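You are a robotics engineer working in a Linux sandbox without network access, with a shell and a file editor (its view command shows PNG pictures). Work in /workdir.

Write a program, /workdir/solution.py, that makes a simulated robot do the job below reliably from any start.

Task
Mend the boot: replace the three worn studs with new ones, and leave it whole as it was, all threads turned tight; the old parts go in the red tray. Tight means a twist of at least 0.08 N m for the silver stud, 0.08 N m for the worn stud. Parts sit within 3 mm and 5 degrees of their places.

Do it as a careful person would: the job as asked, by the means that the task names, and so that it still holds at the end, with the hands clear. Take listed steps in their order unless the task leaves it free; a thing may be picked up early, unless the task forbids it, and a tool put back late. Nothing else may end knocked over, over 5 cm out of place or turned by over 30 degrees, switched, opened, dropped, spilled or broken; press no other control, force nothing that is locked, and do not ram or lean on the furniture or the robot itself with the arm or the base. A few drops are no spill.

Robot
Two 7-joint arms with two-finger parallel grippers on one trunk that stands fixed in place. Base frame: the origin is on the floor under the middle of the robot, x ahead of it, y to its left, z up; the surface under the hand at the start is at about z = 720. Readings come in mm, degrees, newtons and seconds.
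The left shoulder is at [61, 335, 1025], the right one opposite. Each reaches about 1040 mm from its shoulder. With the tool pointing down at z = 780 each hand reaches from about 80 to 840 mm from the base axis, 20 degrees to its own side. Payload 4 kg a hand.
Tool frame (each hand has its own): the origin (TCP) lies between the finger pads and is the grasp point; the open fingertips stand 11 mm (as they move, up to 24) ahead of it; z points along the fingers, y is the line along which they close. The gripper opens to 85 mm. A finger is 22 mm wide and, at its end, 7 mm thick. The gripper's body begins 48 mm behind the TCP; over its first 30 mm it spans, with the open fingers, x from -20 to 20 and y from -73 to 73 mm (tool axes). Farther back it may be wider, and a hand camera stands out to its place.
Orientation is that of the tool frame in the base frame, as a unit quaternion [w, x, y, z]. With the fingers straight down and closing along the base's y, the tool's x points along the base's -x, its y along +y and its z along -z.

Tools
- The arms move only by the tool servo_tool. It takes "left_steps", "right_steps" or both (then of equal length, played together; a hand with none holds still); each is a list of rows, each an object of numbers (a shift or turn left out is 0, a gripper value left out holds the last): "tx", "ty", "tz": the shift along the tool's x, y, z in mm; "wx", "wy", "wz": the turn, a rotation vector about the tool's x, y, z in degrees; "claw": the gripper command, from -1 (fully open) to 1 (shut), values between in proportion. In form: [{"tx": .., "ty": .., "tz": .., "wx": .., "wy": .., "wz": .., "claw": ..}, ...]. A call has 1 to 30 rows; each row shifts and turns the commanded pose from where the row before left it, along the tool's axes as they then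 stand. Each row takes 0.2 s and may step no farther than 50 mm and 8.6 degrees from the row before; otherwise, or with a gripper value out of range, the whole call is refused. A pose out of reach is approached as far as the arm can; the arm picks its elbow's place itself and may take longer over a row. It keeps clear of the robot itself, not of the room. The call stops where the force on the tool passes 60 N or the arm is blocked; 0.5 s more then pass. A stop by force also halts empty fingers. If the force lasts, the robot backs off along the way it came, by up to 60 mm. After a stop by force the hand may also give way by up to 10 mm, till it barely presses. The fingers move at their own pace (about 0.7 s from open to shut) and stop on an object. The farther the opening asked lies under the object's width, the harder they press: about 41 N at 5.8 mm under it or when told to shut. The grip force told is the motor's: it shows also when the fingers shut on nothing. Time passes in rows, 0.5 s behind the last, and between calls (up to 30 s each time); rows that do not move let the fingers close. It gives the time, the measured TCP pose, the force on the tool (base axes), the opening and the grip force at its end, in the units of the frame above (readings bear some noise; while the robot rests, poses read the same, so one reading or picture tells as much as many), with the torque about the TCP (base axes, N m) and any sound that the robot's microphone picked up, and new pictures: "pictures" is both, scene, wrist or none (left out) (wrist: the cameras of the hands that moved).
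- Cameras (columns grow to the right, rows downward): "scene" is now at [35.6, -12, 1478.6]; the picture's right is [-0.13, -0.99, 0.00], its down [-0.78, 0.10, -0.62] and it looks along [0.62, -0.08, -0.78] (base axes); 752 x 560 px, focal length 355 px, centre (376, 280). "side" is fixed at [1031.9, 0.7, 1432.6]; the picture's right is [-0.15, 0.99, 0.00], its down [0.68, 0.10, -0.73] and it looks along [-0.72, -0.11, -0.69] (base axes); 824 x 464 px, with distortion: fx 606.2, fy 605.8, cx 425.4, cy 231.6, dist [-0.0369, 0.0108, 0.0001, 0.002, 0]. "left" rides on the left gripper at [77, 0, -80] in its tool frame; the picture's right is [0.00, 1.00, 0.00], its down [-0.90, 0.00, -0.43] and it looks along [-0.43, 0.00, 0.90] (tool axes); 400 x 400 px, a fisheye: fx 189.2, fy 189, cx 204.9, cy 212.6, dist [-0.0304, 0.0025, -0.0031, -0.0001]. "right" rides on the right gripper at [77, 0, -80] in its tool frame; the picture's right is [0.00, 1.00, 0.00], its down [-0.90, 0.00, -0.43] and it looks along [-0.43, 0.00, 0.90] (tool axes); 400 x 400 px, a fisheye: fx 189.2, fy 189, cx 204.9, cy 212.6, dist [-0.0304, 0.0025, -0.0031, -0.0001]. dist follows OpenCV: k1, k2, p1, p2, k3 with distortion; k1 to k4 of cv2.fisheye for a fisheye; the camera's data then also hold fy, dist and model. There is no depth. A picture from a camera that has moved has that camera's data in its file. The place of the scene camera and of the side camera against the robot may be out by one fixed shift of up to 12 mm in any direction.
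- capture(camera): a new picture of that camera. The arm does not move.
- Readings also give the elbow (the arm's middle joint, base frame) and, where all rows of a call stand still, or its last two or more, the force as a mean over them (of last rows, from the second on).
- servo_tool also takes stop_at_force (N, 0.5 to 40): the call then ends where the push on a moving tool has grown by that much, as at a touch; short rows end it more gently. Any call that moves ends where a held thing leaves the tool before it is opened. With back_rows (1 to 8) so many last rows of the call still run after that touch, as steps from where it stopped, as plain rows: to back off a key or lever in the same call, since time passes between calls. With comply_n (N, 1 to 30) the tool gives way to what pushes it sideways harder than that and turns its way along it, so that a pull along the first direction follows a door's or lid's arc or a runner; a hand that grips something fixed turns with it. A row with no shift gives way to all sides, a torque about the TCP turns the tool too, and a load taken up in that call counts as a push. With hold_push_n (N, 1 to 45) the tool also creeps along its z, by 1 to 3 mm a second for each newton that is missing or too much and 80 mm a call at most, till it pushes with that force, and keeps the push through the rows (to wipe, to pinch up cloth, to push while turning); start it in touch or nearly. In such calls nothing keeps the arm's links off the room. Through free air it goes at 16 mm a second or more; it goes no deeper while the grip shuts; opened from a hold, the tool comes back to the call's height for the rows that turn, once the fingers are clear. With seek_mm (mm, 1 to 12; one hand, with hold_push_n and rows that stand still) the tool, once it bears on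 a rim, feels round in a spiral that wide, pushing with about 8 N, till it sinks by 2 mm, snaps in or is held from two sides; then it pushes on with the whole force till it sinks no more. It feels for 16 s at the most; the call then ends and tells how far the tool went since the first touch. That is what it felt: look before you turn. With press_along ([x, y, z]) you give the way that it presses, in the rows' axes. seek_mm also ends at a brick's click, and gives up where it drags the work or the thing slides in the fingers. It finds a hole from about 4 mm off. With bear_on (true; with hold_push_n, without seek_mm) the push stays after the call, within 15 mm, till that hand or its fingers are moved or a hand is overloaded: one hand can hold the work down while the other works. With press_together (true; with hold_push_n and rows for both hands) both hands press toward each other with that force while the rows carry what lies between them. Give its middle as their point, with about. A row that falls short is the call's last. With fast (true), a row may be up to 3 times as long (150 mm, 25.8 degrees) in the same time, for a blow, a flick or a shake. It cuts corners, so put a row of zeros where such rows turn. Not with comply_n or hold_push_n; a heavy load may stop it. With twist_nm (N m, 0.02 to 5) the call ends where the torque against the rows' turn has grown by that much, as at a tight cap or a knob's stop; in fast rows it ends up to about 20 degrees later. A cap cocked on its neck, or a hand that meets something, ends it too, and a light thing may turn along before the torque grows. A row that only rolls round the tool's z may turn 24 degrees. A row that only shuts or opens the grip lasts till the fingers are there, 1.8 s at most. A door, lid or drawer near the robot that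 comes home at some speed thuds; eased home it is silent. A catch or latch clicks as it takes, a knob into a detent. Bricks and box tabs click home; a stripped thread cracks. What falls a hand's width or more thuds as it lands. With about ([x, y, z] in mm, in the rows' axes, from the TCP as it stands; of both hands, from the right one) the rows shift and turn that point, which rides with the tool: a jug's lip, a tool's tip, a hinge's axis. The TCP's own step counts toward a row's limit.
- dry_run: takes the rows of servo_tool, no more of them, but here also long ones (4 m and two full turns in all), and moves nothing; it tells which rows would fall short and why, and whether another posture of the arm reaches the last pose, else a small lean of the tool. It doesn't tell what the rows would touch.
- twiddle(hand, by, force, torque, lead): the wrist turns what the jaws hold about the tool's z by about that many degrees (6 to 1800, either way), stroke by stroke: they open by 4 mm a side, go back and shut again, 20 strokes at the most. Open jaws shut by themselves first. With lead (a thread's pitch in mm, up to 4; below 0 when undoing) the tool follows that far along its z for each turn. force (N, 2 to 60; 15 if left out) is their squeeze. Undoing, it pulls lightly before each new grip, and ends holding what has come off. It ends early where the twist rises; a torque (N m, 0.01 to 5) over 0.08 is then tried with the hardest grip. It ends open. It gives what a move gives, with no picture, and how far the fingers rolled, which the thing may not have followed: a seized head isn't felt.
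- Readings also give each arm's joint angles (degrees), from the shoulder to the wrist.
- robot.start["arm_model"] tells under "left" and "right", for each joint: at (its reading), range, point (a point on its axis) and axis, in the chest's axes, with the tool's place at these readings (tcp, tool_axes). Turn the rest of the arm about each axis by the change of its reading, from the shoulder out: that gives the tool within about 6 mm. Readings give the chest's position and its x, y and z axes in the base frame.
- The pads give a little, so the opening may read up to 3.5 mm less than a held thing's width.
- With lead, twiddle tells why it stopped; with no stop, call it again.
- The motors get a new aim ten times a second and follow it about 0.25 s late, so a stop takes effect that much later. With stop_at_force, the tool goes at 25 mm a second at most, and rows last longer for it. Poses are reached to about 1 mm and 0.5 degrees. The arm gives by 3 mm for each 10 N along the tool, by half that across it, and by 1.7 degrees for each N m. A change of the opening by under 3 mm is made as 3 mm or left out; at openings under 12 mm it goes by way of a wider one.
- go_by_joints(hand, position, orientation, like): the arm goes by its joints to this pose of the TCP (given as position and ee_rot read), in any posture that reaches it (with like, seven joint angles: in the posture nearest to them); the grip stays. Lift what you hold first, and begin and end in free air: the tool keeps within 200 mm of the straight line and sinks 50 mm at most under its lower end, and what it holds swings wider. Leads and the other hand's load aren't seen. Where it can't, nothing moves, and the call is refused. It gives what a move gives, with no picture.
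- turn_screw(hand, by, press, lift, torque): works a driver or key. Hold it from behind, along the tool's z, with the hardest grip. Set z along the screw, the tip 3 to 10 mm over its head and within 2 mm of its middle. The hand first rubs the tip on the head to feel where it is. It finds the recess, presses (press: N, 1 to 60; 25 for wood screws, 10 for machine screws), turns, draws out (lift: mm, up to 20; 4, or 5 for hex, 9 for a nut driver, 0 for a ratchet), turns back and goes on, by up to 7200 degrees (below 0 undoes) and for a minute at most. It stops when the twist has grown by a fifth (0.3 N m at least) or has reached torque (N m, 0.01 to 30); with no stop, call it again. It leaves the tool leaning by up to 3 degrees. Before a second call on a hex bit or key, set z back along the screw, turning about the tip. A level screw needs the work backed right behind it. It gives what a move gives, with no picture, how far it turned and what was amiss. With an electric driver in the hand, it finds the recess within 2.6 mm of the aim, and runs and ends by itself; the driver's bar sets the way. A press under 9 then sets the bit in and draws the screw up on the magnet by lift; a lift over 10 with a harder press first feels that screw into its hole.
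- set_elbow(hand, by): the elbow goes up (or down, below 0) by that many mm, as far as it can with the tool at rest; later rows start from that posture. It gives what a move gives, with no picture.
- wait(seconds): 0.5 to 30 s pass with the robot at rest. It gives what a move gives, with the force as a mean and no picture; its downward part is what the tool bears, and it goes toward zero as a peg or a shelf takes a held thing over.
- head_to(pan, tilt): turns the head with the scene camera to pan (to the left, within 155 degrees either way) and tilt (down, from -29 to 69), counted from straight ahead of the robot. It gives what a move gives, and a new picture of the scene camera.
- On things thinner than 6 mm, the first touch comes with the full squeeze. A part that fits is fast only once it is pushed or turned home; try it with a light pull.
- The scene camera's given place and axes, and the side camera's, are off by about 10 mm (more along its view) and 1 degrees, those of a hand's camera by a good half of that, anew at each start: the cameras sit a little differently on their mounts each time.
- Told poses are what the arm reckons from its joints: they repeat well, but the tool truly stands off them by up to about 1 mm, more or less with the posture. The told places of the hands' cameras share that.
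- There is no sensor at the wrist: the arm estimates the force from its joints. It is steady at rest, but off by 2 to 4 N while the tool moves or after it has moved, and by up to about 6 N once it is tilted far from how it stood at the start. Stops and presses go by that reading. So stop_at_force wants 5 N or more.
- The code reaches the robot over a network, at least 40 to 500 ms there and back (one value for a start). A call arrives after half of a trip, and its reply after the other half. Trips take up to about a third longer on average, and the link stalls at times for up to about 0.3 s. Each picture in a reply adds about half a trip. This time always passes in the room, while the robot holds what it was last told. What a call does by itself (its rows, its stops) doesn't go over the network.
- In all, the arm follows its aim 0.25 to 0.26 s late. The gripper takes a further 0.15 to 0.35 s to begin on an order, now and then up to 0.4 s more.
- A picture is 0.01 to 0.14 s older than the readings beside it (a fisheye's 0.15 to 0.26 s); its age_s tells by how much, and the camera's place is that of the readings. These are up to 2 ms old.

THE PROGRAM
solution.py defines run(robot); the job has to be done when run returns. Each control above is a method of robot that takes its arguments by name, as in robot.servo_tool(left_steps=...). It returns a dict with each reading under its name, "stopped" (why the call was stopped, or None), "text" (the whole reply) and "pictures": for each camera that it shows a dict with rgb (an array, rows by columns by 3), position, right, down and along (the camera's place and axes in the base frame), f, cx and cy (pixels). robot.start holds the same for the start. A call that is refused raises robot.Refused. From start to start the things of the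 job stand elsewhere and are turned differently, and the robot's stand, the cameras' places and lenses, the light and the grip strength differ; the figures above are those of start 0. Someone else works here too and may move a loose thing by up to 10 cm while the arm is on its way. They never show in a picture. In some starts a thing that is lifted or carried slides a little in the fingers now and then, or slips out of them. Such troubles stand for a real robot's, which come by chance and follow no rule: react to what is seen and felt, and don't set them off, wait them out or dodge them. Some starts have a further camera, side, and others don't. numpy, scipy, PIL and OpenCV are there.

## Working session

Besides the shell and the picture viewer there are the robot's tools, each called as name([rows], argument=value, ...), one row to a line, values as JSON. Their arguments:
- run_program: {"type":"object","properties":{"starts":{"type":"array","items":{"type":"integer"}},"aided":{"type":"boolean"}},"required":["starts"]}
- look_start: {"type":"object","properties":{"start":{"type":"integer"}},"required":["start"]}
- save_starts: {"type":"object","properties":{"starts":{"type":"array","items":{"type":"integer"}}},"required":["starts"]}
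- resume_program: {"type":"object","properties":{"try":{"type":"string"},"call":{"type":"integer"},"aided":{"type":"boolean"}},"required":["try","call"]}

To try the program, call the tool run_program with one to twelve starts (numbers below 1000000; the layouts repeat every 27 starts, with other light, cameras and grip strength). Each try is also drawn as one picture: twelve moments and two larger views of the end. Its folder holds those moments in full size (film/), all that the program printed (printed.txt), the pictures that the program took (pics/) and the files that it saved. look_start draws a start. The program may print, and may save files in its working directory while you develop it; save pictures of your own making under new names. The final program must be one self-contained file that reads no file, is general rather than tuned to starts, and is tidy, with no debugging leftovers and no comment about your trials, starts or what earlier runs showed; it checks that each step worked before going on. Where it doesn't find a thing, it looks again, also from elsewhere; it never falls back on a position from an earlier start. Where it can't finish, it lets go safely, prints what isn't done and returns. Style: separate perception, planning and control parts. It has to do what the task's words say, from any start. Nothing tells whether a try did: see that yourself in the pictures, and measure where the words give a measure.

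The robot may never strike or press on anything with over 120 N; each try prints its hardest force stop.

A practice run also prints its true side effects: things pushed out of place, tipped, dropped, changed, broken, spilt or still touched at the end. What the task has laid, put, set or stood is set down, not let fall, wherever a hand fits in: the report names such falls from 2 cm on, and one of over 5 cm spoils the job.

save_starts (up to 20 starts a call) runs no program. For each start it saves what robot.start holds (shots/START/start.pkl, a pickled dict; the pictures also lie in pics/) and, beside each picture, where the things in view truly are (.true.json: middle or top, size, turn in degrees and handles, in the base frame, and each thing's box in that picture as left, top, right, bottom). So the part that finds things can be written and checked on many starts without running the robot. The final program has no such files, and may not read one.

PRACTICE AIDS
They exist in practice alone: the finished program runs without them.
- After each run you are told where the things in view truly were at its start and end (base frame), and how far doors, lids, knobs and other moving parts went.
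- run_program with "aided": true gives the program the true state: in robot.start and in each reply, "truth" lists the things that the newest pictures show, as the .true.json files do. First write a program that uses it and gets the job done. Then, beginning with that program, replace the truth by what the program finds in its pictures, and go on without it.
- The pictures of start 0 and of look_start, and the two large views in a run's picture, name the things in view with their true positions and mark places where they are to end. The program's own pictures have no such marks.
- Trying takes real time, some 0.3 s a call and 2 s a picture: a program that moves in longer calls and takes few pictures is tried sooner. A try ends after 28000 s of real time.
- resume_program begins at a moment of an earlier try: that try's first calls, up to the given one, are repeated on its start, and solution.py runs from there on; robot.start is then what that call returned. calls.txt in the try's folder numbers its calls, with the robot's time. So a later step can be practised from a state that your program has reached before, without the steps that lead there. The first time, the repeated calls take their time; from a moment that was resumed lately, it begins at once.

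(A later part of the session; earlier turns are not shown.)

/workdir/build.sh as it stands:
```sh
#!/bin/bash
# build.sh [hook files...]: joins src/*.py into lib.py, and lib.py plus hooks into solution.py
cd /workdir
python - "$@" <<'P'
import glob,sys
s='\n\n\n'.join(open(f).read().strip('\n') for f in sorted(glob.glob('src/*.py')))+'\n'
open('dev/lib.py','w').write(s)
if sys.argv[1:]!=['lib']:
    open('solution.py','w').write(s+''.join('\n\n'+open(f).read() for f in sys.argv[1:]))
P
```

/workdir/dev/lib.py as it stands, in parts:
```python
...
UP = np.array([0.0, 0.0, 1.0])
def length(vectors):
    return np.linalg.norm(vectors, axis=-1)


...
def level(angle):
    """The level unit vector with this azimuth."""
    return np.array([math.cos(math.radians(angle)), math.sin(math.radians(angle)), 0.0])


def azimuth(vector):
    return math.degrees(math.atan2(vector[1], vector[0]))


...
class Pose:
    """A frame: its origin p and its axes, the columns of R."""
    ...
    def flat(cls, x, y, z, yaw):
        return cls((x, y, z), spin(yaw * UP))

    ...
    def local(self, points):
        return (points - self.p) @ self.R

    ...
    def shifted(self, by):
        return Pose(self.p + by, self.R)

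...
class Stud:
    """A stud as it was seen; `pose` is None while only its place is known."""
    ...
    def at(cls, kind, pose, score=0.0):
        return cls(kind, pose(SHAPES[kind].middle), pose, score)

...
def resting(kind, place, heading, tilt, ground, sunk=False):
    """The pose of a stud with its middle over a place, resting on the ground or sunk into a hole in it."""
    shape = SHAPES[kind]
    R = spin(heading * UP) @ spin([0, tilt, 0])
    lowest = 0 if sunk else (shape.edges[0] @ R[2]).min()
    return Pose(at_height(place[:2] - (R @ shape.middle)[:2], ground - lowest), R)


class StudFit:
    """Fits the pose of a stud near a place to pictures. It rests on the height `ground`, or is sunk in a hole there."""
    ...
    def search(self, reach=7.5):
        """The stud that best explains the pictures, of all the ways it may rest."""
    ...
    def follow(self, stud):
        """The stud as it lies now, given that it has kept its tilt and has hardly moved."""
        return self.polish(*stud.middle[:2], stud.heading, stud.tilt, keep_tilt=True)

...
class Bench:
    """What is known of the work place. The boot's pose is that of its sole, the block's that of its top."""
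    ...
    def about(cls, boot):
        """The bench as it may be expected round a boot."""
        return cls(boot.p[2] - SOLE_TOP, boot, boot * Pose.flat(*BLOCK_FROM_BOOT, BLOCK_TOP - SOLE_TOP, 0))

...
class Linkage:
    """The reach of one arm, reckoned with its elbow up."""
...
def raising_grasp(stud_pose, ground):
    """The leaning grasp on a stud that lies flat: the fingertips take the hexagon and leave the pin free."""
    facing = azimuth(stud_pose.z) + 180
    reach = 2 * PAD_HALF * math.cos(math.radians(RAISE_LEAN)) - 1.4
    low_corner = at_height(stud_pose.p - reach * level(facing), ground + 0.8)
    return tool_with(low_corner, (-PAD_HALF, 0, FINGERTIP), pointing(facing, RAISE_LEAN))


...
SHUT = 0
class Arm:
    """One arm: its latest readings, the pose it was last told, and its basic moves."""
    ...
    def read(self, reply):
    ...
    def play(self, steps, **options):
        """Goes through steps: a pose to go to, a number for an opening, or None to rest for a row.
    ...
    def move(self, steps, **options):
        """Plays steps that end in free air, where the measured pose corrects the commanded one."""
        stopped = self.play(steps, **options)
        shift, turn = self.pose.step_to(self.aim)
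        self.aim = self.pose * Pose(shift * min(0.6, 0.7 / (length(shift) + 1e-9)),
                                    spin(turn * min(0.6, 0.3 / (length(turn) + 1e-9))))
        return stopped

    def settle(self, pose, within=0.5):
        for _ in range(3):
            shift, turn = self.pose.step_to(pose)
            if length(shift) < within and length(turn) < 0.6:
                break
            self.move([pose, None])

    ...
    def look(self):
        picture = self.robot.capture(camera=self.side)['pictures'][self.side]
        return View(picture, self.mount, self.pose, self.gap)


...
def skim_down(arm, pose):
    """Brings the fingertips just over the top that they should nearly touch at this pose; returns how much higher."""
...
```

View /workdir/m1.png

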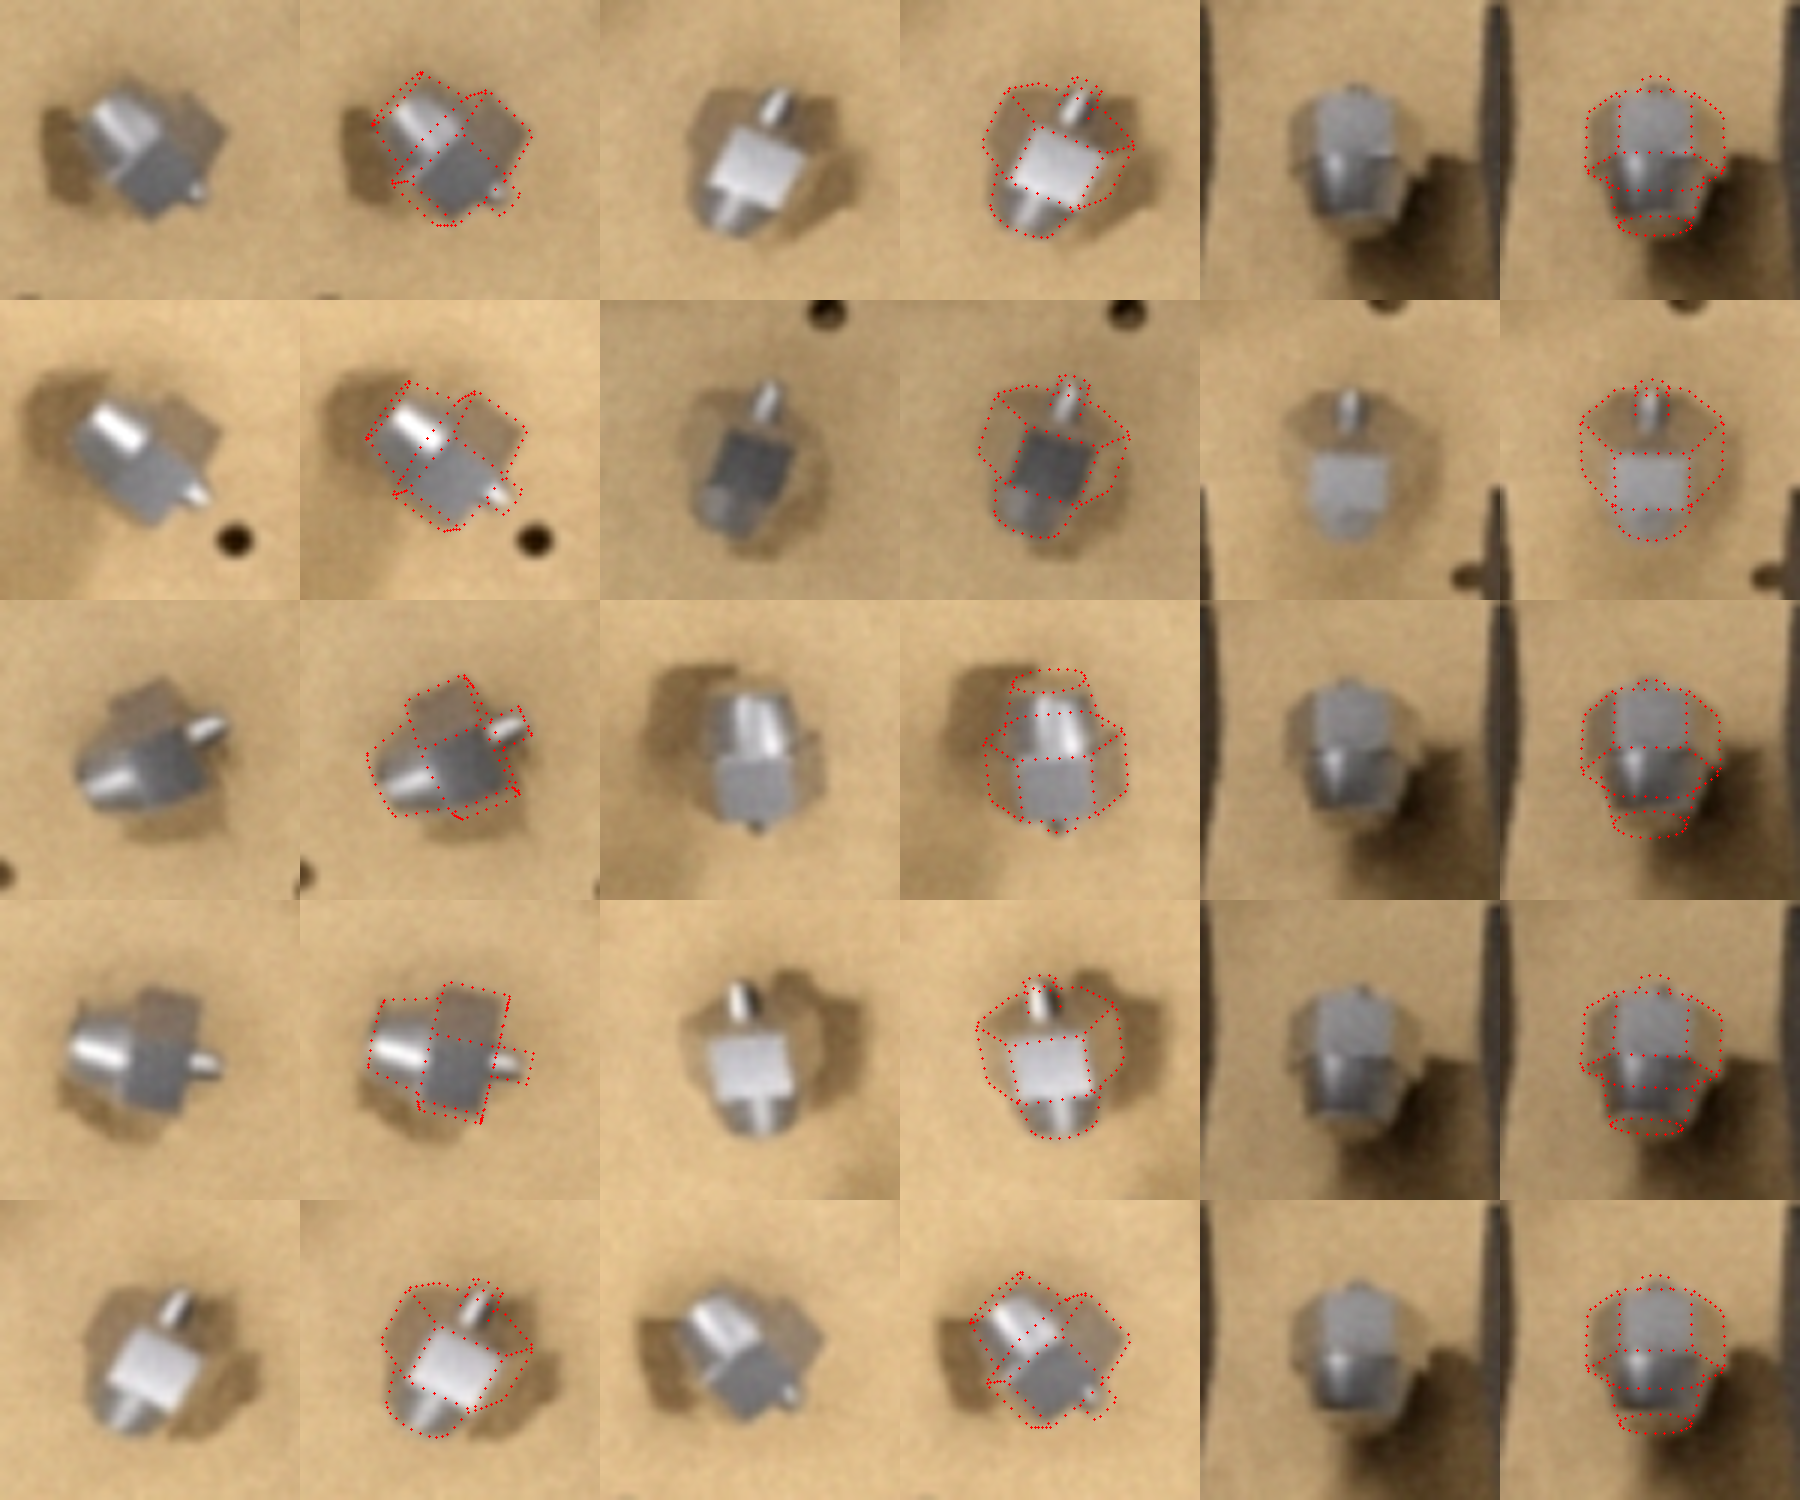

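```bash
cd /workdir && sed -n 52,72p runs/033_start172/calls.txt | tr '\n' '|'; echo; grep -n capture runs/033_start174/calls.txt | sed -n 30,42p | tr '\n' '|'; cat > dev/hook_sq.py <<'E'
# ---- dev only: the leaning grasp, from the hover
import json
def _true(robot, arm, tag):
    o = robot.capture(camera='right')
    S = [t for t in o['truth'] if t['name'] == 'silver stud' and t['centre'][2] < 800]
    t = min(S, key=lambda t: length(np.array(t['centre']) - arm.pose.p))
    print(tag, 'gap', arm.gap, 'true', t['centre'], t['tilt'], t.get('turn'), 'in tool', arm.pose.local(np.array(t['centre'])).round(1), 'F', arm.force)
def run(robot):
    arm = Arm.__new__(Arm); arm.robot, arm.side, arm.mirror = robot, 'right', np.ones(7)
    arm.linkage = Linkage((61, -335, 1025)); arm.parked = arm.closed = False; arm.load = None
    arm.read(robot.wait(seconds=0.5)); arm.aim = arm.pose
    arm.mount = np.array(MOUNT)
    bench = Bench.about(Pose.flat(665, -15, 852, -90))
    stud = Stud.at('new', resting('new', np.array(PLACE), HEADING, 93, 741))
    stud = StudFit([arm.look()], 'new', stud.middle, bench).follow(stud)
    _true(robot, arm, f'hover, fit {stud.middle.round(1)} {stud.heading:.0f}')
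    pose = raising_grasp(stud.pose, 741)
    pose = pose.shifted(AHEAD * level(azimuth(pose.z)))
    print('rise', skim_down(arm, pose)); _true(robot, arm, 'down')
    for opening in STAGES:
        arm.play([opening]); _true(robot, arm, f'asked {opening}')
MOUNT, PLACE, HEADING = [0.8, 2.4, -9.7, 0.6, 0.2, -0.1], (514.9, -137.8, 749.3), -236
AHEAD, STAGES = 0, (SHUT,)
E
./build.sh dev/hook_sq.py
```

```text
52 111.4 s servo_tool|53 114.8 s servo_tool|54 116.3 s servo_tool|55 119.9 s servo_tool|56 121.7 s servo_tool|57 124.4 s servo_tool|58 124.6 s capture|59 128.6 s servo_tool|60 128.7 s capture|61 133.3 s servo_tool|62 133.4 s capture|63 134.5 s servo_tool|64 135.6 s servo_tool|65 137.2 s servo_tool|66 139.8 s servo_tool|67 140.8 s servo_tool|68 142.2 s servo_tool|69 143.9 s servo_tool|70 145.9 s servo_tool|71 148.2 s servo_tool|72 154.5 s go_by_joints|
138:138 310.4 s capture|140:140 314.1 s capture|142:142 318.2 s capture|180:180 434.5 s capture|182:182 438.4 s capture|184:184 442.3 s capture|186:186 450.0 s capture|197:197 468.2 s capture|199:199 472.3 s capture|201:201 476.5 s capture|213:213 502.2 s capture|215:215 504.8 s capture|217:217 507.1 s capture|
```

resume_program(try="033_start172", call=62, aided=true)

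```text
start 172: the program ran to its end; ended at 145 s after 12 calls; force stops 0; side effects: stud is still touched; picture: runs/034_start172/film.png
truly, at the start (base frame, mm): silver stud middle [532.0, -56.0, 737.0], turned 61.0 degrees; silver stud middle [686.0, 93.0, 858.0], turned -90.0 degrees; silver stud middle [634.0, -50.0, 858.0], turned -90.0 degrees; silver stud middle [757.0, 11.0, 737.0], turned 81.0 degrees; silver stud middle [576.0, -245.0, 737.0], turned -31.0 degrees; silver stud middle [693.0, -107.0, 858.0], turned -90.0 degrees; worn stud middle [644.0, 93.0, 856.0], turned -90.0 degrees; worn stud middle [693.0, -50.0, 856.0], turned -90.0 degrees; worn stud middle [641.0, -107.0, 856.0], turned -90.0 degrees; stud tray top [515.0, 155.0, 733.0], turned -90.0 degrees; red tray middle [515.0, 155.0, 740.0], turned -90.0 degrees; new rubber outsole middle [620.0, 320.0, 731.0], turned -180.0 degrees; blue football boot middle [665.0, -15.0, 790.0], turned -90.0 degrees; stud changing board middle [615.0, -15.0, 730.0], turned -90.0 degrees
truly, at the end (base frame, mm): silver stud middle [516.0, -139.0, 749.0], turned 127.0 degrees; silver stud middle [686.0, 93.0, 858.0], turned -90.0 degrees; silver stud middle [634.0, -50.0, 858.0], turned -90.0 degrees; silver stud middle [757.0, 11.0, 737.0], turned 81.0 degrees; silver stud middle [576.0, -245.0, 737.0], turned -31.0 degrees; silver stud middle [693.0, -107.0, 858.0], turned -90.0 degrees; worn stud middle [644.0, 93.0, 856.0], turned -90.0 degrees; worn stud middle [693.0, -50.0, 856.0], turned -90.0 degrees; worn stud middle [641.0, -107.0, 856.0], turned -90.0 degrees; stud tray top [515.0, 155.0, 733.0], turned -90.0 degrees; stud changing board middle [615.0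, -15.0, 730.0], turned -90.0 degrees; blue football boot middle [665.0, -15.0, 790.0], turned -90.0 degrees; lasted black shoe middle [515.0, 590.0, 786.0], turned -90.0 degrees; red tray middle [515.0, 155.0, 740.0], turned -90.0 degrees; soling cradle middle [515.0, 590.0, 754.0], turned -90.0 degrees; new rubber outsole middle [620.0, 320.0, 731.0], turned -180.0 degrees
hover, fit [ 514.7 -137.5  749.6] -236 gap 32.4 true [515.0, -139.0, 749.0] 91 None in tool [-24.6   1.   35.8] F [-1.   0.5  2.2]
rise -0.7797410283095132
down gap 32.4 true [515.0, -139.0, 749.0] 91 None in tool [-2.2  0.6 24.2] F [-0.9  0.   2.8]
asked 0 gap 19.2 true [516.0, -139.0, 749.0] 92 None in tool [-2.  -0.2 24.7] F [-1.1 -0.9  2.8]
```

```bash
cd /workdir && ls runs/*/trace.txt | cut -c6-8 | uniq -c | tr '\n' ' '; python - <<'E'
import glob,re,numpy as np
rows=[]
for f in sorted(glob.glob('runs/0[12]*/trace.txt')):
    if int(f[5:8])<17: continue
    L=open(f).read().split('\n')
    for i,l in enumerate(L):
        if l.startswith('>> raise_stud'):
            j=i+1
            while j<len(L) and not (L[j].startswith('>>') and 'still_there' not in L[j]): j+=1
            B=L[i:j]
            td=[float(x.split()[-1]) for x in B if x.startswith('  = touch_down')]
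            held=[x for x in B if 'held grip' in x]
            err=[x for x in B if x.startswith('!! raise')]
            rows.append((f[5:-10],td,held[0][13:90] if held else '',err[0][13:50] if err else ''))
print(len(rows))
for r in rows[-75:]: print(r[0],r[1][:6],len(r[1]),r[2].replace('array',''),r[3])
E
```

```text
      2 013      10 014       3 015       9 016      10 019      12 020      12 021      12 022      12 023      10 024       8 029       1 030       1 031       7 032 124
020_start22 [-1.2, -0.7, -0.6, -4.0] 4  (([-2.5, -1. , 23.1]), 92) thought (([-2.5,  0. , 22.9]), 90) 
020_start22 [-0.8, -0.0, -2.1] 3  (([-2.5, -1.4, 23.7]), 92) thought (([-2.5,  0. , 22.8]), 90) 
020_start23 [-1.0, -0.6, -3.0] 3  (([-3.4, -0.5, 21.7]), 91) thought (([-2.9, -0. , 22.7]), 90) 
020_start8 [-1.2, -1.6, -1.7, -1.8, -2.9, -1.8] 15  (([-3.8, -0.2, 21.4]), 91) thought (([-2.7, -0. , 22.5]), 90)  the pin did not find the hole
020_start8 [-1.2, -0.9, -1.0, -0.9, -3.3] 5  (([-4. , -0. , 22.3]), 92) thought (([-3.1,  0. , 23.1]), 90) 
020_start9 [-1.3, -0.7, -3.4] 3  (([-3.3, -0.1, 22. ]), 91) thought (([-2.8, -0. , 22.8]), 90) 
020_start9 [-1.4, -0.2, -3.3] 3  (([-2.7, -0.3, 22.9]), 91) thought (([-2.7,  0. , 22.8]), 90) 
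022_start100 [-2.5, -0.6, -3.9] 3  
022_start100 [-2.7, -0.1, -3.6] 3  
022_start100 [-2.5, -0.5, -3.3] 3  
022_start101 [-1.4, 0.5, -3.5] 3  
022_start101 [-1.5, -0.8, -3.6] 3  
022_start101 [-1.4, -1.2, -3.8] 3  
022_start102 [-1.0, 0.7, -3.0] 3  
022_start102 [-1.0, -0.9, -3.8] 3  
022_start102 [-0.9, 0.3, -3.6] 3  
022_start103 [-1.1, -0.2, -3.5] 3  
022_start103 [-1.1, -0.2, -3.4] 3  
022_start103 [-0.9, -0.0, -3.9] 3  
022_start104 [-0.4, -0.1, -3.0] 3  
022_start104 [-0.4, -0.1, -2.9] 3  
022_start104 [-0.4, -0.1, -2.8] 3  
022_start105 [-0.7, -1.1, -2.8] 3  
022_start105 [-1.0, -0.7, -3.9] 3  
022_start105 [-0.8, -0.7, -3.1] 3  
022_start106 [-1.0, -0.6, -3.8] 3  
022_start106 [-1.0, -0.3, -3.7] 3  
022_start106 [-1.2, -0.5, -2.9] 3  
022_start107 [-1.8, 0.7, -3.1] 3  
022_start107 [-1.6, 0.9, -3.0] 3  
022_start107 [-1.8, 0.5, -3.4] 3  
022_start108 [-1.5, 1.2, -3.0] 3  
022_start108 [-1.2, -0.7, -2.3] 3  
022_start108 [-1.1, 0.8, -3.2] 3  
022_start109 [-1.4, -0.6, -3.8] 3  
022_start109 [-1.1, -0.2, -3.9] 3  
022_start109 [-1.2, -0.6, -3.9] 3  
022_start110 [-1.0, -0.2, -3.8] 3  
022_start110 [-0.8, 0.2, -2.0] 3  
022_start110 [-0.7, -0.5, -3.1] 3  
022_start111 [-1.3] 1   the stud slipped out of the fingers
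022_start111 [-1.1, 0.2, -3.0] 3  
022_start111 [-1.0, 0.4, -3.6] 3  
022_start111 [-1.2, 1.0, -2.8] 3  
023_start112 [-1.1, 0.6, -3.1] 3  (([-1.9, -0.2, 23.6]), 92) thought (([-2.9, -0. , 23. ]), 90) 
023_start113 [-0.7, -0.3, -3.3] 3  (([-4. ,  0.1, 22.4]), 92) thought (([-3., -0., 23.]), 90) 
023_start114 [-3.7] 1  (([-1.2, -0.1, 21.2]), 92) thought (([-2.7, -0. , 23. ]), 90)  the stud slipped out of the fingers
023_start114 [-3.2, 1.5, 0.9, -2.7] 4  (([-2.1, -0.2, 22.8]), 91) thought (([-2.7,  0. , 23.1]), 90) 
023_start114 [-3.2, 0.8, 0.6, 0.5, 0.1, 0.6] 7  (([-2.6,  0.4, 21.9]), 91) thought (([-2.8,  0. , 22.9]), 90) 
023_start115 [-1.1, -0.9, -2.8] 3  (([-2.9,  0.4, 22. ]), 92) thought (([-2.5, -0. , 22.6]), 90) 
023_start115 [-1.0, 0.0, -3.3] 3  (([-3.2,  0.7, 22.9]), 91) thought (([-2.9, -0. , 22.9]), 90) 
023_start116 [-1.0, 1.7, -3.1] 3  (([-1.8,  0.3, 24.9]), 92) thought (([-2.8,  0. , 23. ]), 90) 
023_start117 [-1.2, -1.0, -3.5] 3  (([-3.8,  0. , 22.3]), 92) thought (([-3.2, -0. , 23.3]), 90) 
023_start117 [-1.4, -0.5, -3.3] 3  (([-3. , -0.2, 22. ]), 92) thought (([-2.8, -0. , 22.9]), 90) 
023_start118 [-0.9, 0.1, -4.0] 3  (([-3. ,  0.6, 23.9]), 92) thought (([-2.5, -0. , 23.3]), 90) 
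023_start119 [-1.0, 1.0, -3.0] 3  (([-3.2,  0.3, 23.3]), 92) thought (([-3.4, -0. , 22.9]), 90) 
023_start120 [-1.1, 0.6, -4.0] 3  (([-2.3, -0.2, 24.1]), 92) thought (([-2.6,  0. , 23.3]), 90) 
023_start121 [-0.8, -0.4, -2.7] 3  (([-3.8, -0.2, 21.8]), 91) thought (([-2.9, -0. , 22.1]), 90) 
023_start122 [-1.0, -1.1, -1.2, -1.2, -3.4] 5  (([-2.9, -0.1, 21. ]), 92) thought (([-2.8,  0. , 22.8]), 90) 
023_start122 [-1.1, -0.9, -1.4, -0.7, -3.9] 5  (([-3.3, -0. , 22.1]), 91) thought (([-2.5,  0. , 23.2]), 90) 
023_start123 [-0.2, -1.6, -3.3] 3  (([-3.7, -0.7, 20.7]), 92) thought (([-2.9,  0. , 23.1]), 90) 
023_start123 [-0.5, -1.4, -3.7] 3  (([-4. , -0.1, 21.2]), 92) thought (([-2.6, -0. , 23.2]), 90) 
029_start19 [-0.9, -1.1, -3.5] 3  
029_start21 [-1.1, 0.1, -3.4] 3  
029_start21 [-1.0, -1.0, -3.0] 3  
029_start21 [-0.9, 0.9, -3.8] 3  
029_start22 [-1.3, 0.4, -3.6] 3  
029_start22 [-1.4, 0.3, -3.3] 3  
029_start22 [-1.4] 1   the stud slipped out of the fingers
029_start22 [-1.4, -0.1, -3.5] 3  
029_start34 [-1.4, 0.4, -3.4] 3  
029_start49 [-1.1, 0.4, -3.7] 3  
029_start61 [-0.8, -0.2, -3.1] 3  
029_start7 [-1.1, -1.3, -3.4] 3  
029_start76 [-1.3, -0.2, -3.5] 3  
```

```bash
cd /workdir && python - <<'E'
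s=open('dev/hook_sq.py').read()
i=s.index("    pose = pose.shifted(AHEAD"); j=s.index("MOUNT, PLACE")
s=s[:i]+'''    rise = skim_down(arm, pose); pose = pose.shifted(rise * UP); way = level(azimuth(pose.z))
    for ahead in AHEADS:
        goal = pose.shifted(ahead * way); arm.move([goal, None]); arm.settle(goal, 0.25); gaps = []
        for opening in STAGES:
            arm.play([opening]); gaps.append((arm.gap, round(robot.wait(seconds=0.5)['right_grip_force'])))
        _true(robot, arm, f'ahead {((arm.pose.p - pose.p) @ way).round(1)} {gaps}')
        if arm.gap < 14: break
        arm.play([32])
'''+s[j:]
s=s.replace("AHEAD, STAGES = 0, (SHUT,)","AHEADS, STAGES = np.arange(0, -5, -0.6), (SHUT,)").replace("t.get('turn'), ","").replace(", 'F', arm.force","")
open('dev/hook_sq.py','w').write(s)
E
./build.sh dev/hook_sq.py
```

```text
(no output)
```

resume_program(try="033_start172", call=62, aided=true)

```text
start 172: the program ran to its end; ended at 166 s after 32 calls; force stops 0; side effects: none; picture: runs/035_start172/film.png
truly, at the start (base frame, mm): silver stud middle [532.0, -56.0, 737.0], turned 61.0 degrees; silver stud middle [686.0, 93.0, 858.0], turned -90.0 degrees; silver stud middle [634.0, -50.0, 858.0], turned -90.0 degrees; silver stud middle [757.0, 11.0, 737.0], turned 81.0 degrees; silver stud middle [576.0, -245.0, 737.0], turned -31.0 degrees; silver stud middle [693.0, -107.0, 858.0], turned -90.0 degrees; worn stud middle [644.0, 93.0, 856.0], turned -90.0 degrees; worn stud middle [693.0, -50.0, 856.0], turned -90.0 degrees; worn stud middle [641.0, -107.0, 856.0], turned -90.0 degrees; stud tray top [515.0, 155.0, 733.0], turned -90.0 degrees; red tray middle [515.0, 155.0, 740.0], turned -90.0 degrees; new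 rubber outsole middle [620.0, 320.0, 731.0], turned -180.0 degrees; blue football boot middle [665.0, -15.0, 790.0], turned -90.0 degrees; stud changing board middle [615.0, -15.0, 730.0], turned -90.0 degrees
truly, at the end (base frame, mm): silver stud middle [547.0, -152.0, 751.0], turned 27.0 degrees; silver stud middle [686.0, 93.0, 858.0], turned -90.0 degrees; silver stud middle [634.0, -50.0, 858.0], turned -90.0 degrees; silver stud middle [757.0, 11.0, 737.0], turned 81.0 degrees; silver stud middle [576.0, -245.0, 737.0], turned -31.0 degrees; silver stud middle [693.0, -107.0, 858.0], turned -90.0 degrees; worn stud middle [644.0, 93.0, 856.0], turned -90.0 degrees; worn stud middle [693.0, -50.0, 856.0], turned -90.0 degrees; worn stud middle [641.0, -107.0, 856.0], turned -90.0 degrees; stud tray top [515.0, 155.0, 733.0], turned -90.0 degrees; stud changing board middle [615.0, -15.0, 730.0], turned -90.0 degrees; blue football boot middle [665.0, -15.0, 790.0], turned -90.0 degrees; lasted black shoe middle [515.0, 590.0, 786.0], turned -90.0 degrees; red tray middle [515.0, 155.0, 740.0], turned -90.0 degrees; soling cradle middle [515.0, 590.0, 754.0], turned -90.0 degrees; new rubber outsole middle [620.0, 320.0, 731.0], turned -180.0 degrees
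hover, fit [ 514.8 -137.8  749.6] -236 gap 32.4 true [515.0, -139.0, 749.0] 91 in tool [-24.6   1.1  36. ]
ahead 0.6 [(19.2, 46)] gap 19.2 true [516.0, -138.0, 749.0] 91 in tool [-2.4 -0.6 23. ]
ahead -0.8 [(19.2, 46)] gap 19.2 true [516.0, -138.0, 749.0] 92 in tool [-1.8 -0.7 24.3]
ahead -1.5 [(0.0, 33)] gap 0.0 true [547.0, -152.0, 751.0] 35 in tool [ 13.9 -19.1  49.6]
```

```bash
cd /workdir && sed -i 's/-0.6), (SHUT,)/-0.6), (17.5,)/' dev/hook_sq.py && ./build.sh dev/hook_sq.py
```

```text
(no output)
```

resume_program(try="033_start172", call=62, aided=true)

```text
start 172: the program ran to its end; ended at 214 s after 81 calls; force stops 0; side effects: none; picture: runs/036_start172/film.png
truly, at the start (base frame, mm): silver stud middle [532.0, -56.0, 737.0], turned 61.0 degrees; silver stud middle [686.0, 93.0, 858.0], turned -90.0 degrees; silver stud middle [634.0, -50.0, 858.0], turned -90.0 degrees; silver stud middle [757.0, 11.0, 737.0], turned 81.0 degrees; silver stud middle [576.0, -245.0, 737.0], turned -31.0 degrees; silver stud middle [693.0, -107.0, 858.0], turned -90.0 degrees; worn stud middle [644.0, 93.0, 856.0], turned -90.0 degrees; worn stud middle [693.0, -50.0, 856.0], turned -90.0 degrees; worn stud middle [641.0, -107.0, 856.0], turned -90.0 degrees; stud tray top [515.0, 155.0, 733.0], turned -90.0 degrees; red tray middle [515.0, 155.0, 740.0], turned -90.0 degrees; new rubber outsole middle [620.0, 320.0, 731.0], turned -180.0 degrees; blue football boot middle [665.0, -15.0, 790.0], turned -90.0 degrees; stud changing board middle [615.0, -15.0, 730.0], turned -90.0 degrees
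truly, at the end (base frame, mm): silver stud middle [517.0, -140.0, 749.0], turned 116.0 degrees; silver stud middle [686.0, 93.0, 858.0], turned -90.0 degrees; silver stud middle [634.0, -50.0, 858.0], turned -90.0 degrees; silver stud middle [757.0, 11.0, 737.0], turned 81.0 degrees; silver stud middle [576.0, -245.0, 737.0], turned -31.0 degrees; silver stud middle [693.0, -107.0, 858.0], turned -90.0 degrees; worn stud middle [644.0, 93.0, 856.0], turned -90.0 degrees; worn stud middle [693.0, -50.0, 856.0], turned -90.0 degrees; worn stud middle [641.0, -107.0, 856.0], turned -90.0 degrees; stud tray top [515.0, 155.0, 733.0], turned -90.0 degrees; stud changing board middle [615.0, -15.0, 730.0], turned -90.0 degrees; blue football boot middle [665.0, -15.0, 790.0], turned -90.0 degrees; lasted black shoe middle [515.0, 590.0, 786.0], turned -90.0 degrees; red tray middle [515.0, 155.0, 740.0], turned -90.0 degrees; soling cradle middle [515.0, 590.0, 754.0], turned -90.0 degrees; new rubber outsole middle [620.0, 320.0, 731.0], turned -180.0 degrees
hover, fit [ 514.8 -137.9  749.6] -236 gap 32.4 true [515.0, -139.0, 749.0] 91 in tool [-24.6   1.1  36. ]
ahead 0.0 [(19.2, 5)] gap 19.2 true [515.0, -139.0, 749.0] 92 in tool [-1.9 -0.7 23.7]
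ahead -0.5 [(19.2, 4)] gap 19.2 true [516.0, -139.0, 749.0] 91 in tool [-1.9 -0.3 24.8]
ahead -1.0 [(18.7, 4)] gap 18.7 true [516.0, -139.0, 750.0] 92 in tool [-0.6 -0.2 24.7]
ahead -1.2 [(17.3, 0)] gap 17.3 true [517.0, -140.0, 749.0] 91 in tool [-0.7 -0.4 26.6]
ahead -2.4 [(17.3, 0)] gap 17.3 true [517.0, -140.0, 749.0] 91 in tool [-0.1 -0.5 27.6]
ahead -3.4 [(17.3, 0)] gap 17.3 true [517.0, -140.0, 749.0] 91 in tool [ 0.2 -0.9 28.6]
ahead -3.9 [(17.3, 0)] gap 17.3 true [517.0, -140.0, 749.0] 91 in tool [ 0.5 -0.9 29. ]
ahead -3.9 [(17.3, 0)] gap 17.3 true [517.0, -140.0, 749.0] 91 in tool [ 0.5 -0.9 29. ]
ahead -4.7 [(17.3, 0)] gap 17.3 true [517.0, -140.0, 749.0] 91 in tool [ 1.2 -0.7 29.6]
```

```bash
cd /workdir && python - <<'E'
import glob,re,numpy as np,collections
G=collections.defaultdict(list)
for f in sorted(glob.glob('runs/0[123]*/trace.txt')):
    if int(f[5:8])<17: continue
    L=open(f).read().split('\n')
    for i,l in enumerate(L):
        for name in ('raise_stud','pick'):
          if l.startswith('>> '+name):
            j=i+1
            while j<len(L) and not (L[j].startswith('>>') and 'still_there' not in L[j]): j+=1
            gs=[float(m.group(1)) for x in L[i:j] if (m:=re.search(r' g ([-\d.]+) J',x))]
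            k=next((k for k in range(1,len(gs)) if gs[k]<gs[k-1]-3 and gs[k]<23),None)
            if k: G[name].append(round(gs[k],1)); G[name+' open'].append(round(gs[k-1],1))
for k,v in G.items():
    if k!='pick open': print(k,len(v),sorted(collections.Counter(v).items()))
E
sed -i 's/np.arange(0, -5, -0.6), (17.5,)/np.arange(0, -3, -0.3), (17.5, SHUT)/' dev/hook_sq.py && ./build.sh dev/hook_sq.py
```

```text
pick 239 [(0.0, 12), (2.8, 1), (2.9, 1), (10.8, 1), (12.9, 1), (16.6, 2), (16.8, 15), (16.9, 1), (17.2, 3), (18.5, 1), (18.8, 1), (19.1, 13), (19.2, 58), (19.3, 2), (19.4, 2), (19.5, 11), (19.6, 9), (19.7, 1), (19.9, 1), (20.0, 5), (20.3, 2), (20.4, 1), (20.7, 4), (20.8, 15), (20.9, 2), (21.1, 9), (21.2, 11), (21.3, 6), (21.4, 2), (21.5, 1), (21.6, 12), (22.0, 15), (22.1, 6), (22.4, 10), (22.6, 2)]
raise_stud 123 [(19.1, 19), (19.2, 100), (19.3, 1), (19.4, 3)]
raise_stud open 123 [(31.4, 5), (31.5, 1), (31.6, 22), (31.7, 15), (31.9, 6), (32.0, 18), (32.1, 5), (32.3, 10), (32.4, 20), (32.5, 19), (32.6, 2)]
```

resume_program(try="033_start172", call=62, aided=true)

```text
start 172: the program ran to its end; ended at 176 s after 41 calls; force stops 0; side effects: none; picture: runs/037_start172/film.png
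truly, at the start (base frame, mm): silver stud middle [532.0, -56.0, 737.0], turned 61.0 degrees; silver stud middle [686.0, 93.0, 858.0], turned -90.0 degrees; silver stud middle [634.0, -50.0, 858.0], turned -90.0 degrees; silver stud middle [757.0, 11.0, 737.0], turned 81.0 degrees; silver stud middle [576.0, -245.0, 737.0], turned -31.0 degrees; silver stud middle [693.0, -107.0, 858.0], turned -90.0 degrees; worn stud middle [644.0, 93.0, 856.0], turned -90.0 degrees; worn stud middle [693.0, -50.0, 856.0], turned -90.0 degrees; worn stud middle [641.0, -107.0, 856.0], turned -90.0 degrees; stud tray top [515.0, 155.0, 733.0], turned -90.0 degrees; red tray middle [515.0, 155.0, 740.0], turned -90.0 degrees; new rubber outsole middle [620.0, 320.0, 731.0], turned -180.0 degrees; blue football boot middle [665.0, -15.0, 790.0], turned -90.0 degrees; stud changing board middle [615.0, -15.0, 730.0], turned -90.0 degrees
truly, at the end (base frame, mm): silver stud middle [524.0, -150.0, 749.0], turned 120.0 degrees; silver stud middle [686.0, 93.0, 858.0], turned -90.0 degrees; silver stud middle [634.0, -50.0, 858.0], turned -90.0 degrees; silver stud middle [757.0, 11.0, 737.0], turned 81.0 degrees; silver stud middle [576.0, -245.0, 737.0], turned -31.0 degrees; silver stud middle [693.0, -107.0, 858.0], turned -90.0 degrees; worn stud middle [644.0, 93.0, 856.0], turned -90.0 degrees; worn stud middle [693.0, -50.0, 856.0], turned -90.0 degrees; worn stud middle [641.0, -107.0, 856.0], turned -90.0 degrees; stud tray top [515.0, 155.0, 733.0], turned -90.0 degrees; stud changing board middle [615.0, -15.0, 730.0], turned -90.0 degrees; blue football boot middle [665.0, -15.0, 790.0], turned -90.0 degrees; lasted black shoe middle [515.0, 590.0, 786.0], turned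 -90.0 degrees; red tray middle [515.0, 155.0, 740.0], turned -90.0 degrees; soling cradle middle [515.0, 590.0, 754.0], turned -90.0 degrees; new rubber outsole middle [620.0, 320.0, 731.0], turned -180.0 degrees
hover, fit [ 514.8 -137.9  749.6] -236 gap 32.4 true [515.0, -139.0, 749.0] 91 in tool [-24.6   1.1  36. ]
ahead 0.1 [(19.2, 5), (19.2, 39)] gap 19.2 true [515.0, -139.0, 749.0] 92 in tool [-2.  -0.7 23.6]
ahead 0.1 [(19.2, 4), (19.2, 39)] gap 19.2 true [516.0, -139.0, 749.0] 91 in tool [-1.7 -0.  24.1]
ahead -1.2 [(19.2, 4), (0.7, 0)] gap 0.7 true [524.0, -150.0, 749.0] 91 in tool [ 4.9 -0.4 37.4]
```

```bash
cd /workdir && sed -n 40,56p runs/033_start179/calls.txt | tr '\n' '|'; cat > dev/hook_sq2.py <<'E'
def _true(robot, arm, tag):
    o = robot.capture(camera='right')
    S = [t for t in o['truth'] if t['name'] == 'silver stud' and t['centre'][2] < 800]
    t = min(S, key=lambda t: length(np.array(t['centre']) - arm.pose.p))
    print(tag, 'gap', arm.gap, 'true', t['centre'], t['tilt'], 'in tool', arm.pose.local(np.array(t['centre'])).round(1), arm.pose.p, arm.pose.R.round(2).tolist())
def run(robot):
    arm = Arm.__new__(Arm); arm.robot, arm.side, arm.mirror = robot, 'right', np.ones(7)
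    arm.linkage = Linkage((61, -335, 1025)); arm.parked = arm.closed = False; arm.load = None
    arm.read(robot.wait(seconds=0.5)); arm.aim = arm.pose
    _true(robot, arm, 'before')
    for opening in (20, 17, 14, SHUT):
        arm.play([opening]); _true(robot, arm, opening)
E
./build.sh dev/hook_sq2.py
```

```text
40 91.1 s capture|41 95.0 s servo_tool|42 95.2 s capture|43 109.3 s servo_tool|44 109.6 s capture|45 111.8 s servo_tool|46 112.8 s servo_tool|47 113.9 s servo_tool|48 115.0 s servo_tool|49 116.0 s servo_tool|50 117.1 s servo_tool|51 119.1 s servo_tool|52 120.4 s servo_tool|53 121.7 s servo_tool|54 123.8 s servo_tool|55 125.8 s servo_tool|56 128.2 s go_by_joints|
```

resume_program(try="033_start179", call=51, aided=true)

```text
start 179: the program ran to its end; ended at 127 s after 10 calls; force stops 0; side effects: none; picture: runs/038_start179/film.png
truly, at the start (base frame, mm): silver stud middle [590.0, 115.0, 737.0], turned 162.0 degrees; silver stud middle [686.0, 93.0, 858.0], turned -90.0 degrees; silver stud middle [634.0, -50.0, 858.0], turned -90.0 degrees; silver stud middle [459.0, -165.0, 738.0], turned 58.0 degrees; silver stud middle [594.0, -190.0, 737.0], turned -110.0 degrees; silver stud middle [693.0, -107.0, 858.0], turned -90.0 degrees; worn stud middle [644.0, 93.0, 856.0], turned -90.0 degrees; worn stud middle [693.0, -50.0, 856.0], turned -90.0 degrees; worn stud middle [641.0, -107.0, 856.0], turned -90.0 degrees; stud tray top [517.0, 73.0, 733.0], turned -90.0 degrees; red tray middle [517.0, 73.0, 740.0], turned -90.0 degrees; blue football boot middle [665.0, -15.0, 790.0], turned -90.0 degrees; new rubber outsole middle [620.0, 320.0, 731.0], turned -180.0 degrees; stud changing board middle [615.0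, -15.0, 730.0], turned -90.0 degrees
truly, at the end (base frame, mm): silver stud middle [590.0, 115.0, 737.0], turned 162.0 degrees; silver stud middle [686.0, 93.0, 858.0], turned -90.0 degrees; silver stud middle [634.0, -50.0, 858.0], turned -90.0 degrees; silver stud middle [404.0, -251.0, 728.0], turned -90.0 degrees; silver stud middle [595.0, -190.0, 737.0], turned -110.0 degrees; silver stud middle [693.0, -107.0, 858.0], turned -90.0 degrees; worn stud middle [644.0, 93.0, 856.0], turned -90.0 degrees; worn stud middle [693.0, -50.0, 856.0], turned -90.0 degrees; worn stud middle [641.0, -107.0, 856.0], turned -90.0 degrees; stud tray top [517.0, 73.0, 733.0], turned -90.0 degrees; stud changing board middle [615.0, -15.0, 730.0], turned -90.0 degrees; lasted black shoe middle [515.0, 590.0, 786.0], turned -90.0 degrees; red tray middle [517.0, 73.0, 740.0], turned -90.0 degrees; blue football boot middle [665.0, -15.0, 790.0], turned -90.0 degrees; soling cradle middle [515.0, 590.0, 754.0], turned -90.0 degrees; new rubber outsole middle [620.0, 320.0, 731.0], turned -180.0 degrees
before gap 0.0 true [404.0, -251.0, 728.0] 91 in tool [-99.    8.1  37.9] [ 466.1 -173.1  765.1] [[0.72, 0.69, 0.09], [0.7, -0.71, -0.09], [0.01, 0.12, -0.99]]
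20 gap 20.0 true [404.0, -251.0, 728.0] 91 in tool [-98.9   8.2  37.8] [ 466.  -173.1  765. ] [[0.72, 0.69, 0.09], [0.7, -0.71, -0.09], [0.01, 0.12, -0.99]]
17 gap 16.8 true [404.0, -251.0, 728.0] 91 in tool [-99.    8.1  37.9] [ 466.1 -173.1  765.1] [[0.72, 0.69, 0.09], [0.7, -0.71, -0.09], [0.01, 0.12, -0.99]]
14 gap 13.9 true [404.0, -251.0, 728.0] 91 in tool [-98.8   8.6  38.2] [ 465.6 -172.8  765.3] [[0.72, 0.69, 0.09], [0.7, -0.71, -0.08], [0.0, 0.12, -0.99]]
0 gap 0.0 true [404.0, -251.0, 728.0] 91 in tool [-99.4   7.8  37.9] [ 466.6 -173.   765.2] [[0.72, 0.69, 0.09], [0.7, -0.71, -0.08], [0.01, 0.12, -0.99]]
```

resume_program(try="033_start179", call=50, aided=true)

```text
start 179: the program ran to its end; ended at 125 s after 10 calls; force stops 0; side effects: stud is still touched; picture: runs/039_start179/film.png
truly, at the start (base frame, mm): silver stud middle [590.0, 115.0, 737.0], turned 162.0 degrees; silver stud middle [686.0, 93.0, 858.0], turned -90.0 degrees; silver stud middle [634.0, -50.0, 858.0], turned -90.0 degrees; silver stud middle [459.0, -165.0, 738.0], turned 58.0 degrees; silver stud middle [594.0, -190.0, 737.0], turned -110.0 degrees; silver stud middle [693.0, -107.0, 858.0], turned -90.0 degrees; worn stud middle [644.0, 93.0, 856.0], turned -90.0 degrees; worn stud middle [693.0, -50.0, 856.0], turned -90.0 degrees; worn stud middle [641.0, -107.0, 856.0], turned -90.0 degrees; stud tray top [517.0, 73.0, 733.0], turned -90.0 degrees; red tray middle [517.0, 73.0, 740.0], turned -90.0 degrees; blue football boot middle [665.0, -15.0, 790.0], turned -90.0 degrees; new rubber outsole middle [620.0, 320.0, 731.0], turned -180.0 degrees; stud changing board middle [615.0, -15.0, 730.0], turned -90.0 degrees
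truly, at the end (base frame, mm): silver stud middle [591.0, 114.0, 737.0], turned 162.0 degrees; silver stud middle [686.0, 93.0, 858.0], turned -90.0 degrees; silver stud middle [634.0, -50.0, 858.0], turned -90.0 degrees; silver stud middle [461.0, -175.0, 737.0], turned 37.0 degrees; silver stud middle [595.0, -190.0, 737.0], turned -110.0 degrees; silver stud middle [693.0, -107.0, 858.0], turned -90.0 degrees; worn stud middle [644.0, 93.0, 856.0], turned -90.0 degrees; worn stud middle [693.0, -50.0, 856.0], turned -90.0 degrees; worn stud middle [641.0, -107.0, 856.0], turned -90.0 degrees; stud tray top [517.0, 73.0, 733.0], turned -90.0 degrees; stud changing board middle [615.0, -15.0, 730.0], turned -90.0 degrees; lasted black shoe middle [515.0, 590.0, 786.0], turned -90.0 degrees; red tray middle [517.0, 73.0, 740.0], turned -90.0 degrees; blue football boot middle [665.0, -15.0, 790.0], turned -90.0 degrees; soling cradle middle [515.0, 590.0, 754.0], turned -90.0 degrees; new rubber outsole middle [620.0, 320.0, 731.0], turned -180.0 degrees
before gap 61.2 true [459.0, -165.0, 738.0] 111 in tool [  2.4 -16.6  18.8] [ 467.1 -176.9  758.7] [[0.72, 0.69, 0.08], [0.69, -0.72, -0.09], [-0.0, 0.12, -0.99]]
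20 gap 22.9 true [460.0, -171.0, 738.0] 104 in tool [-0.7 -3.7 25.1] [ 461.2 -171.   763.4] [[0.72, 0.69, 0.07], [0.7, -0.71, -0.08], [-0.0, 0.11, -0.99]]
17 gap 19.7 true [461.0, -172.0, 738.0] 101 in tool [-0.4 -2.2 25.6] [ 461.  -171.1  763.7] [[0.72, 0.69, 0.07], [0.7, -0.71, -0.08], [-0.01, 0.11, -0.99]]
14 gap 17.1 true [461.0, -174.0, 737.0] 97 in tool [-1.6 -1.1 27. ] [ 460.9 -171.4  763.9] [[0.72, 0.69, 0.07], [0.7, -0.71, -0.08], [-0.0, 0.11, -0.99]]
0 gap 15.1 true [461.0, -175.0, 737.0] 92 in tool [-1.9 -0.4 27.6] [ 460.7 -171.6  764.5] [[0.72, 0.69, 0.07], [0.7, -0.71, -0.09], [-0.01, 0.11, -0.99]]
```

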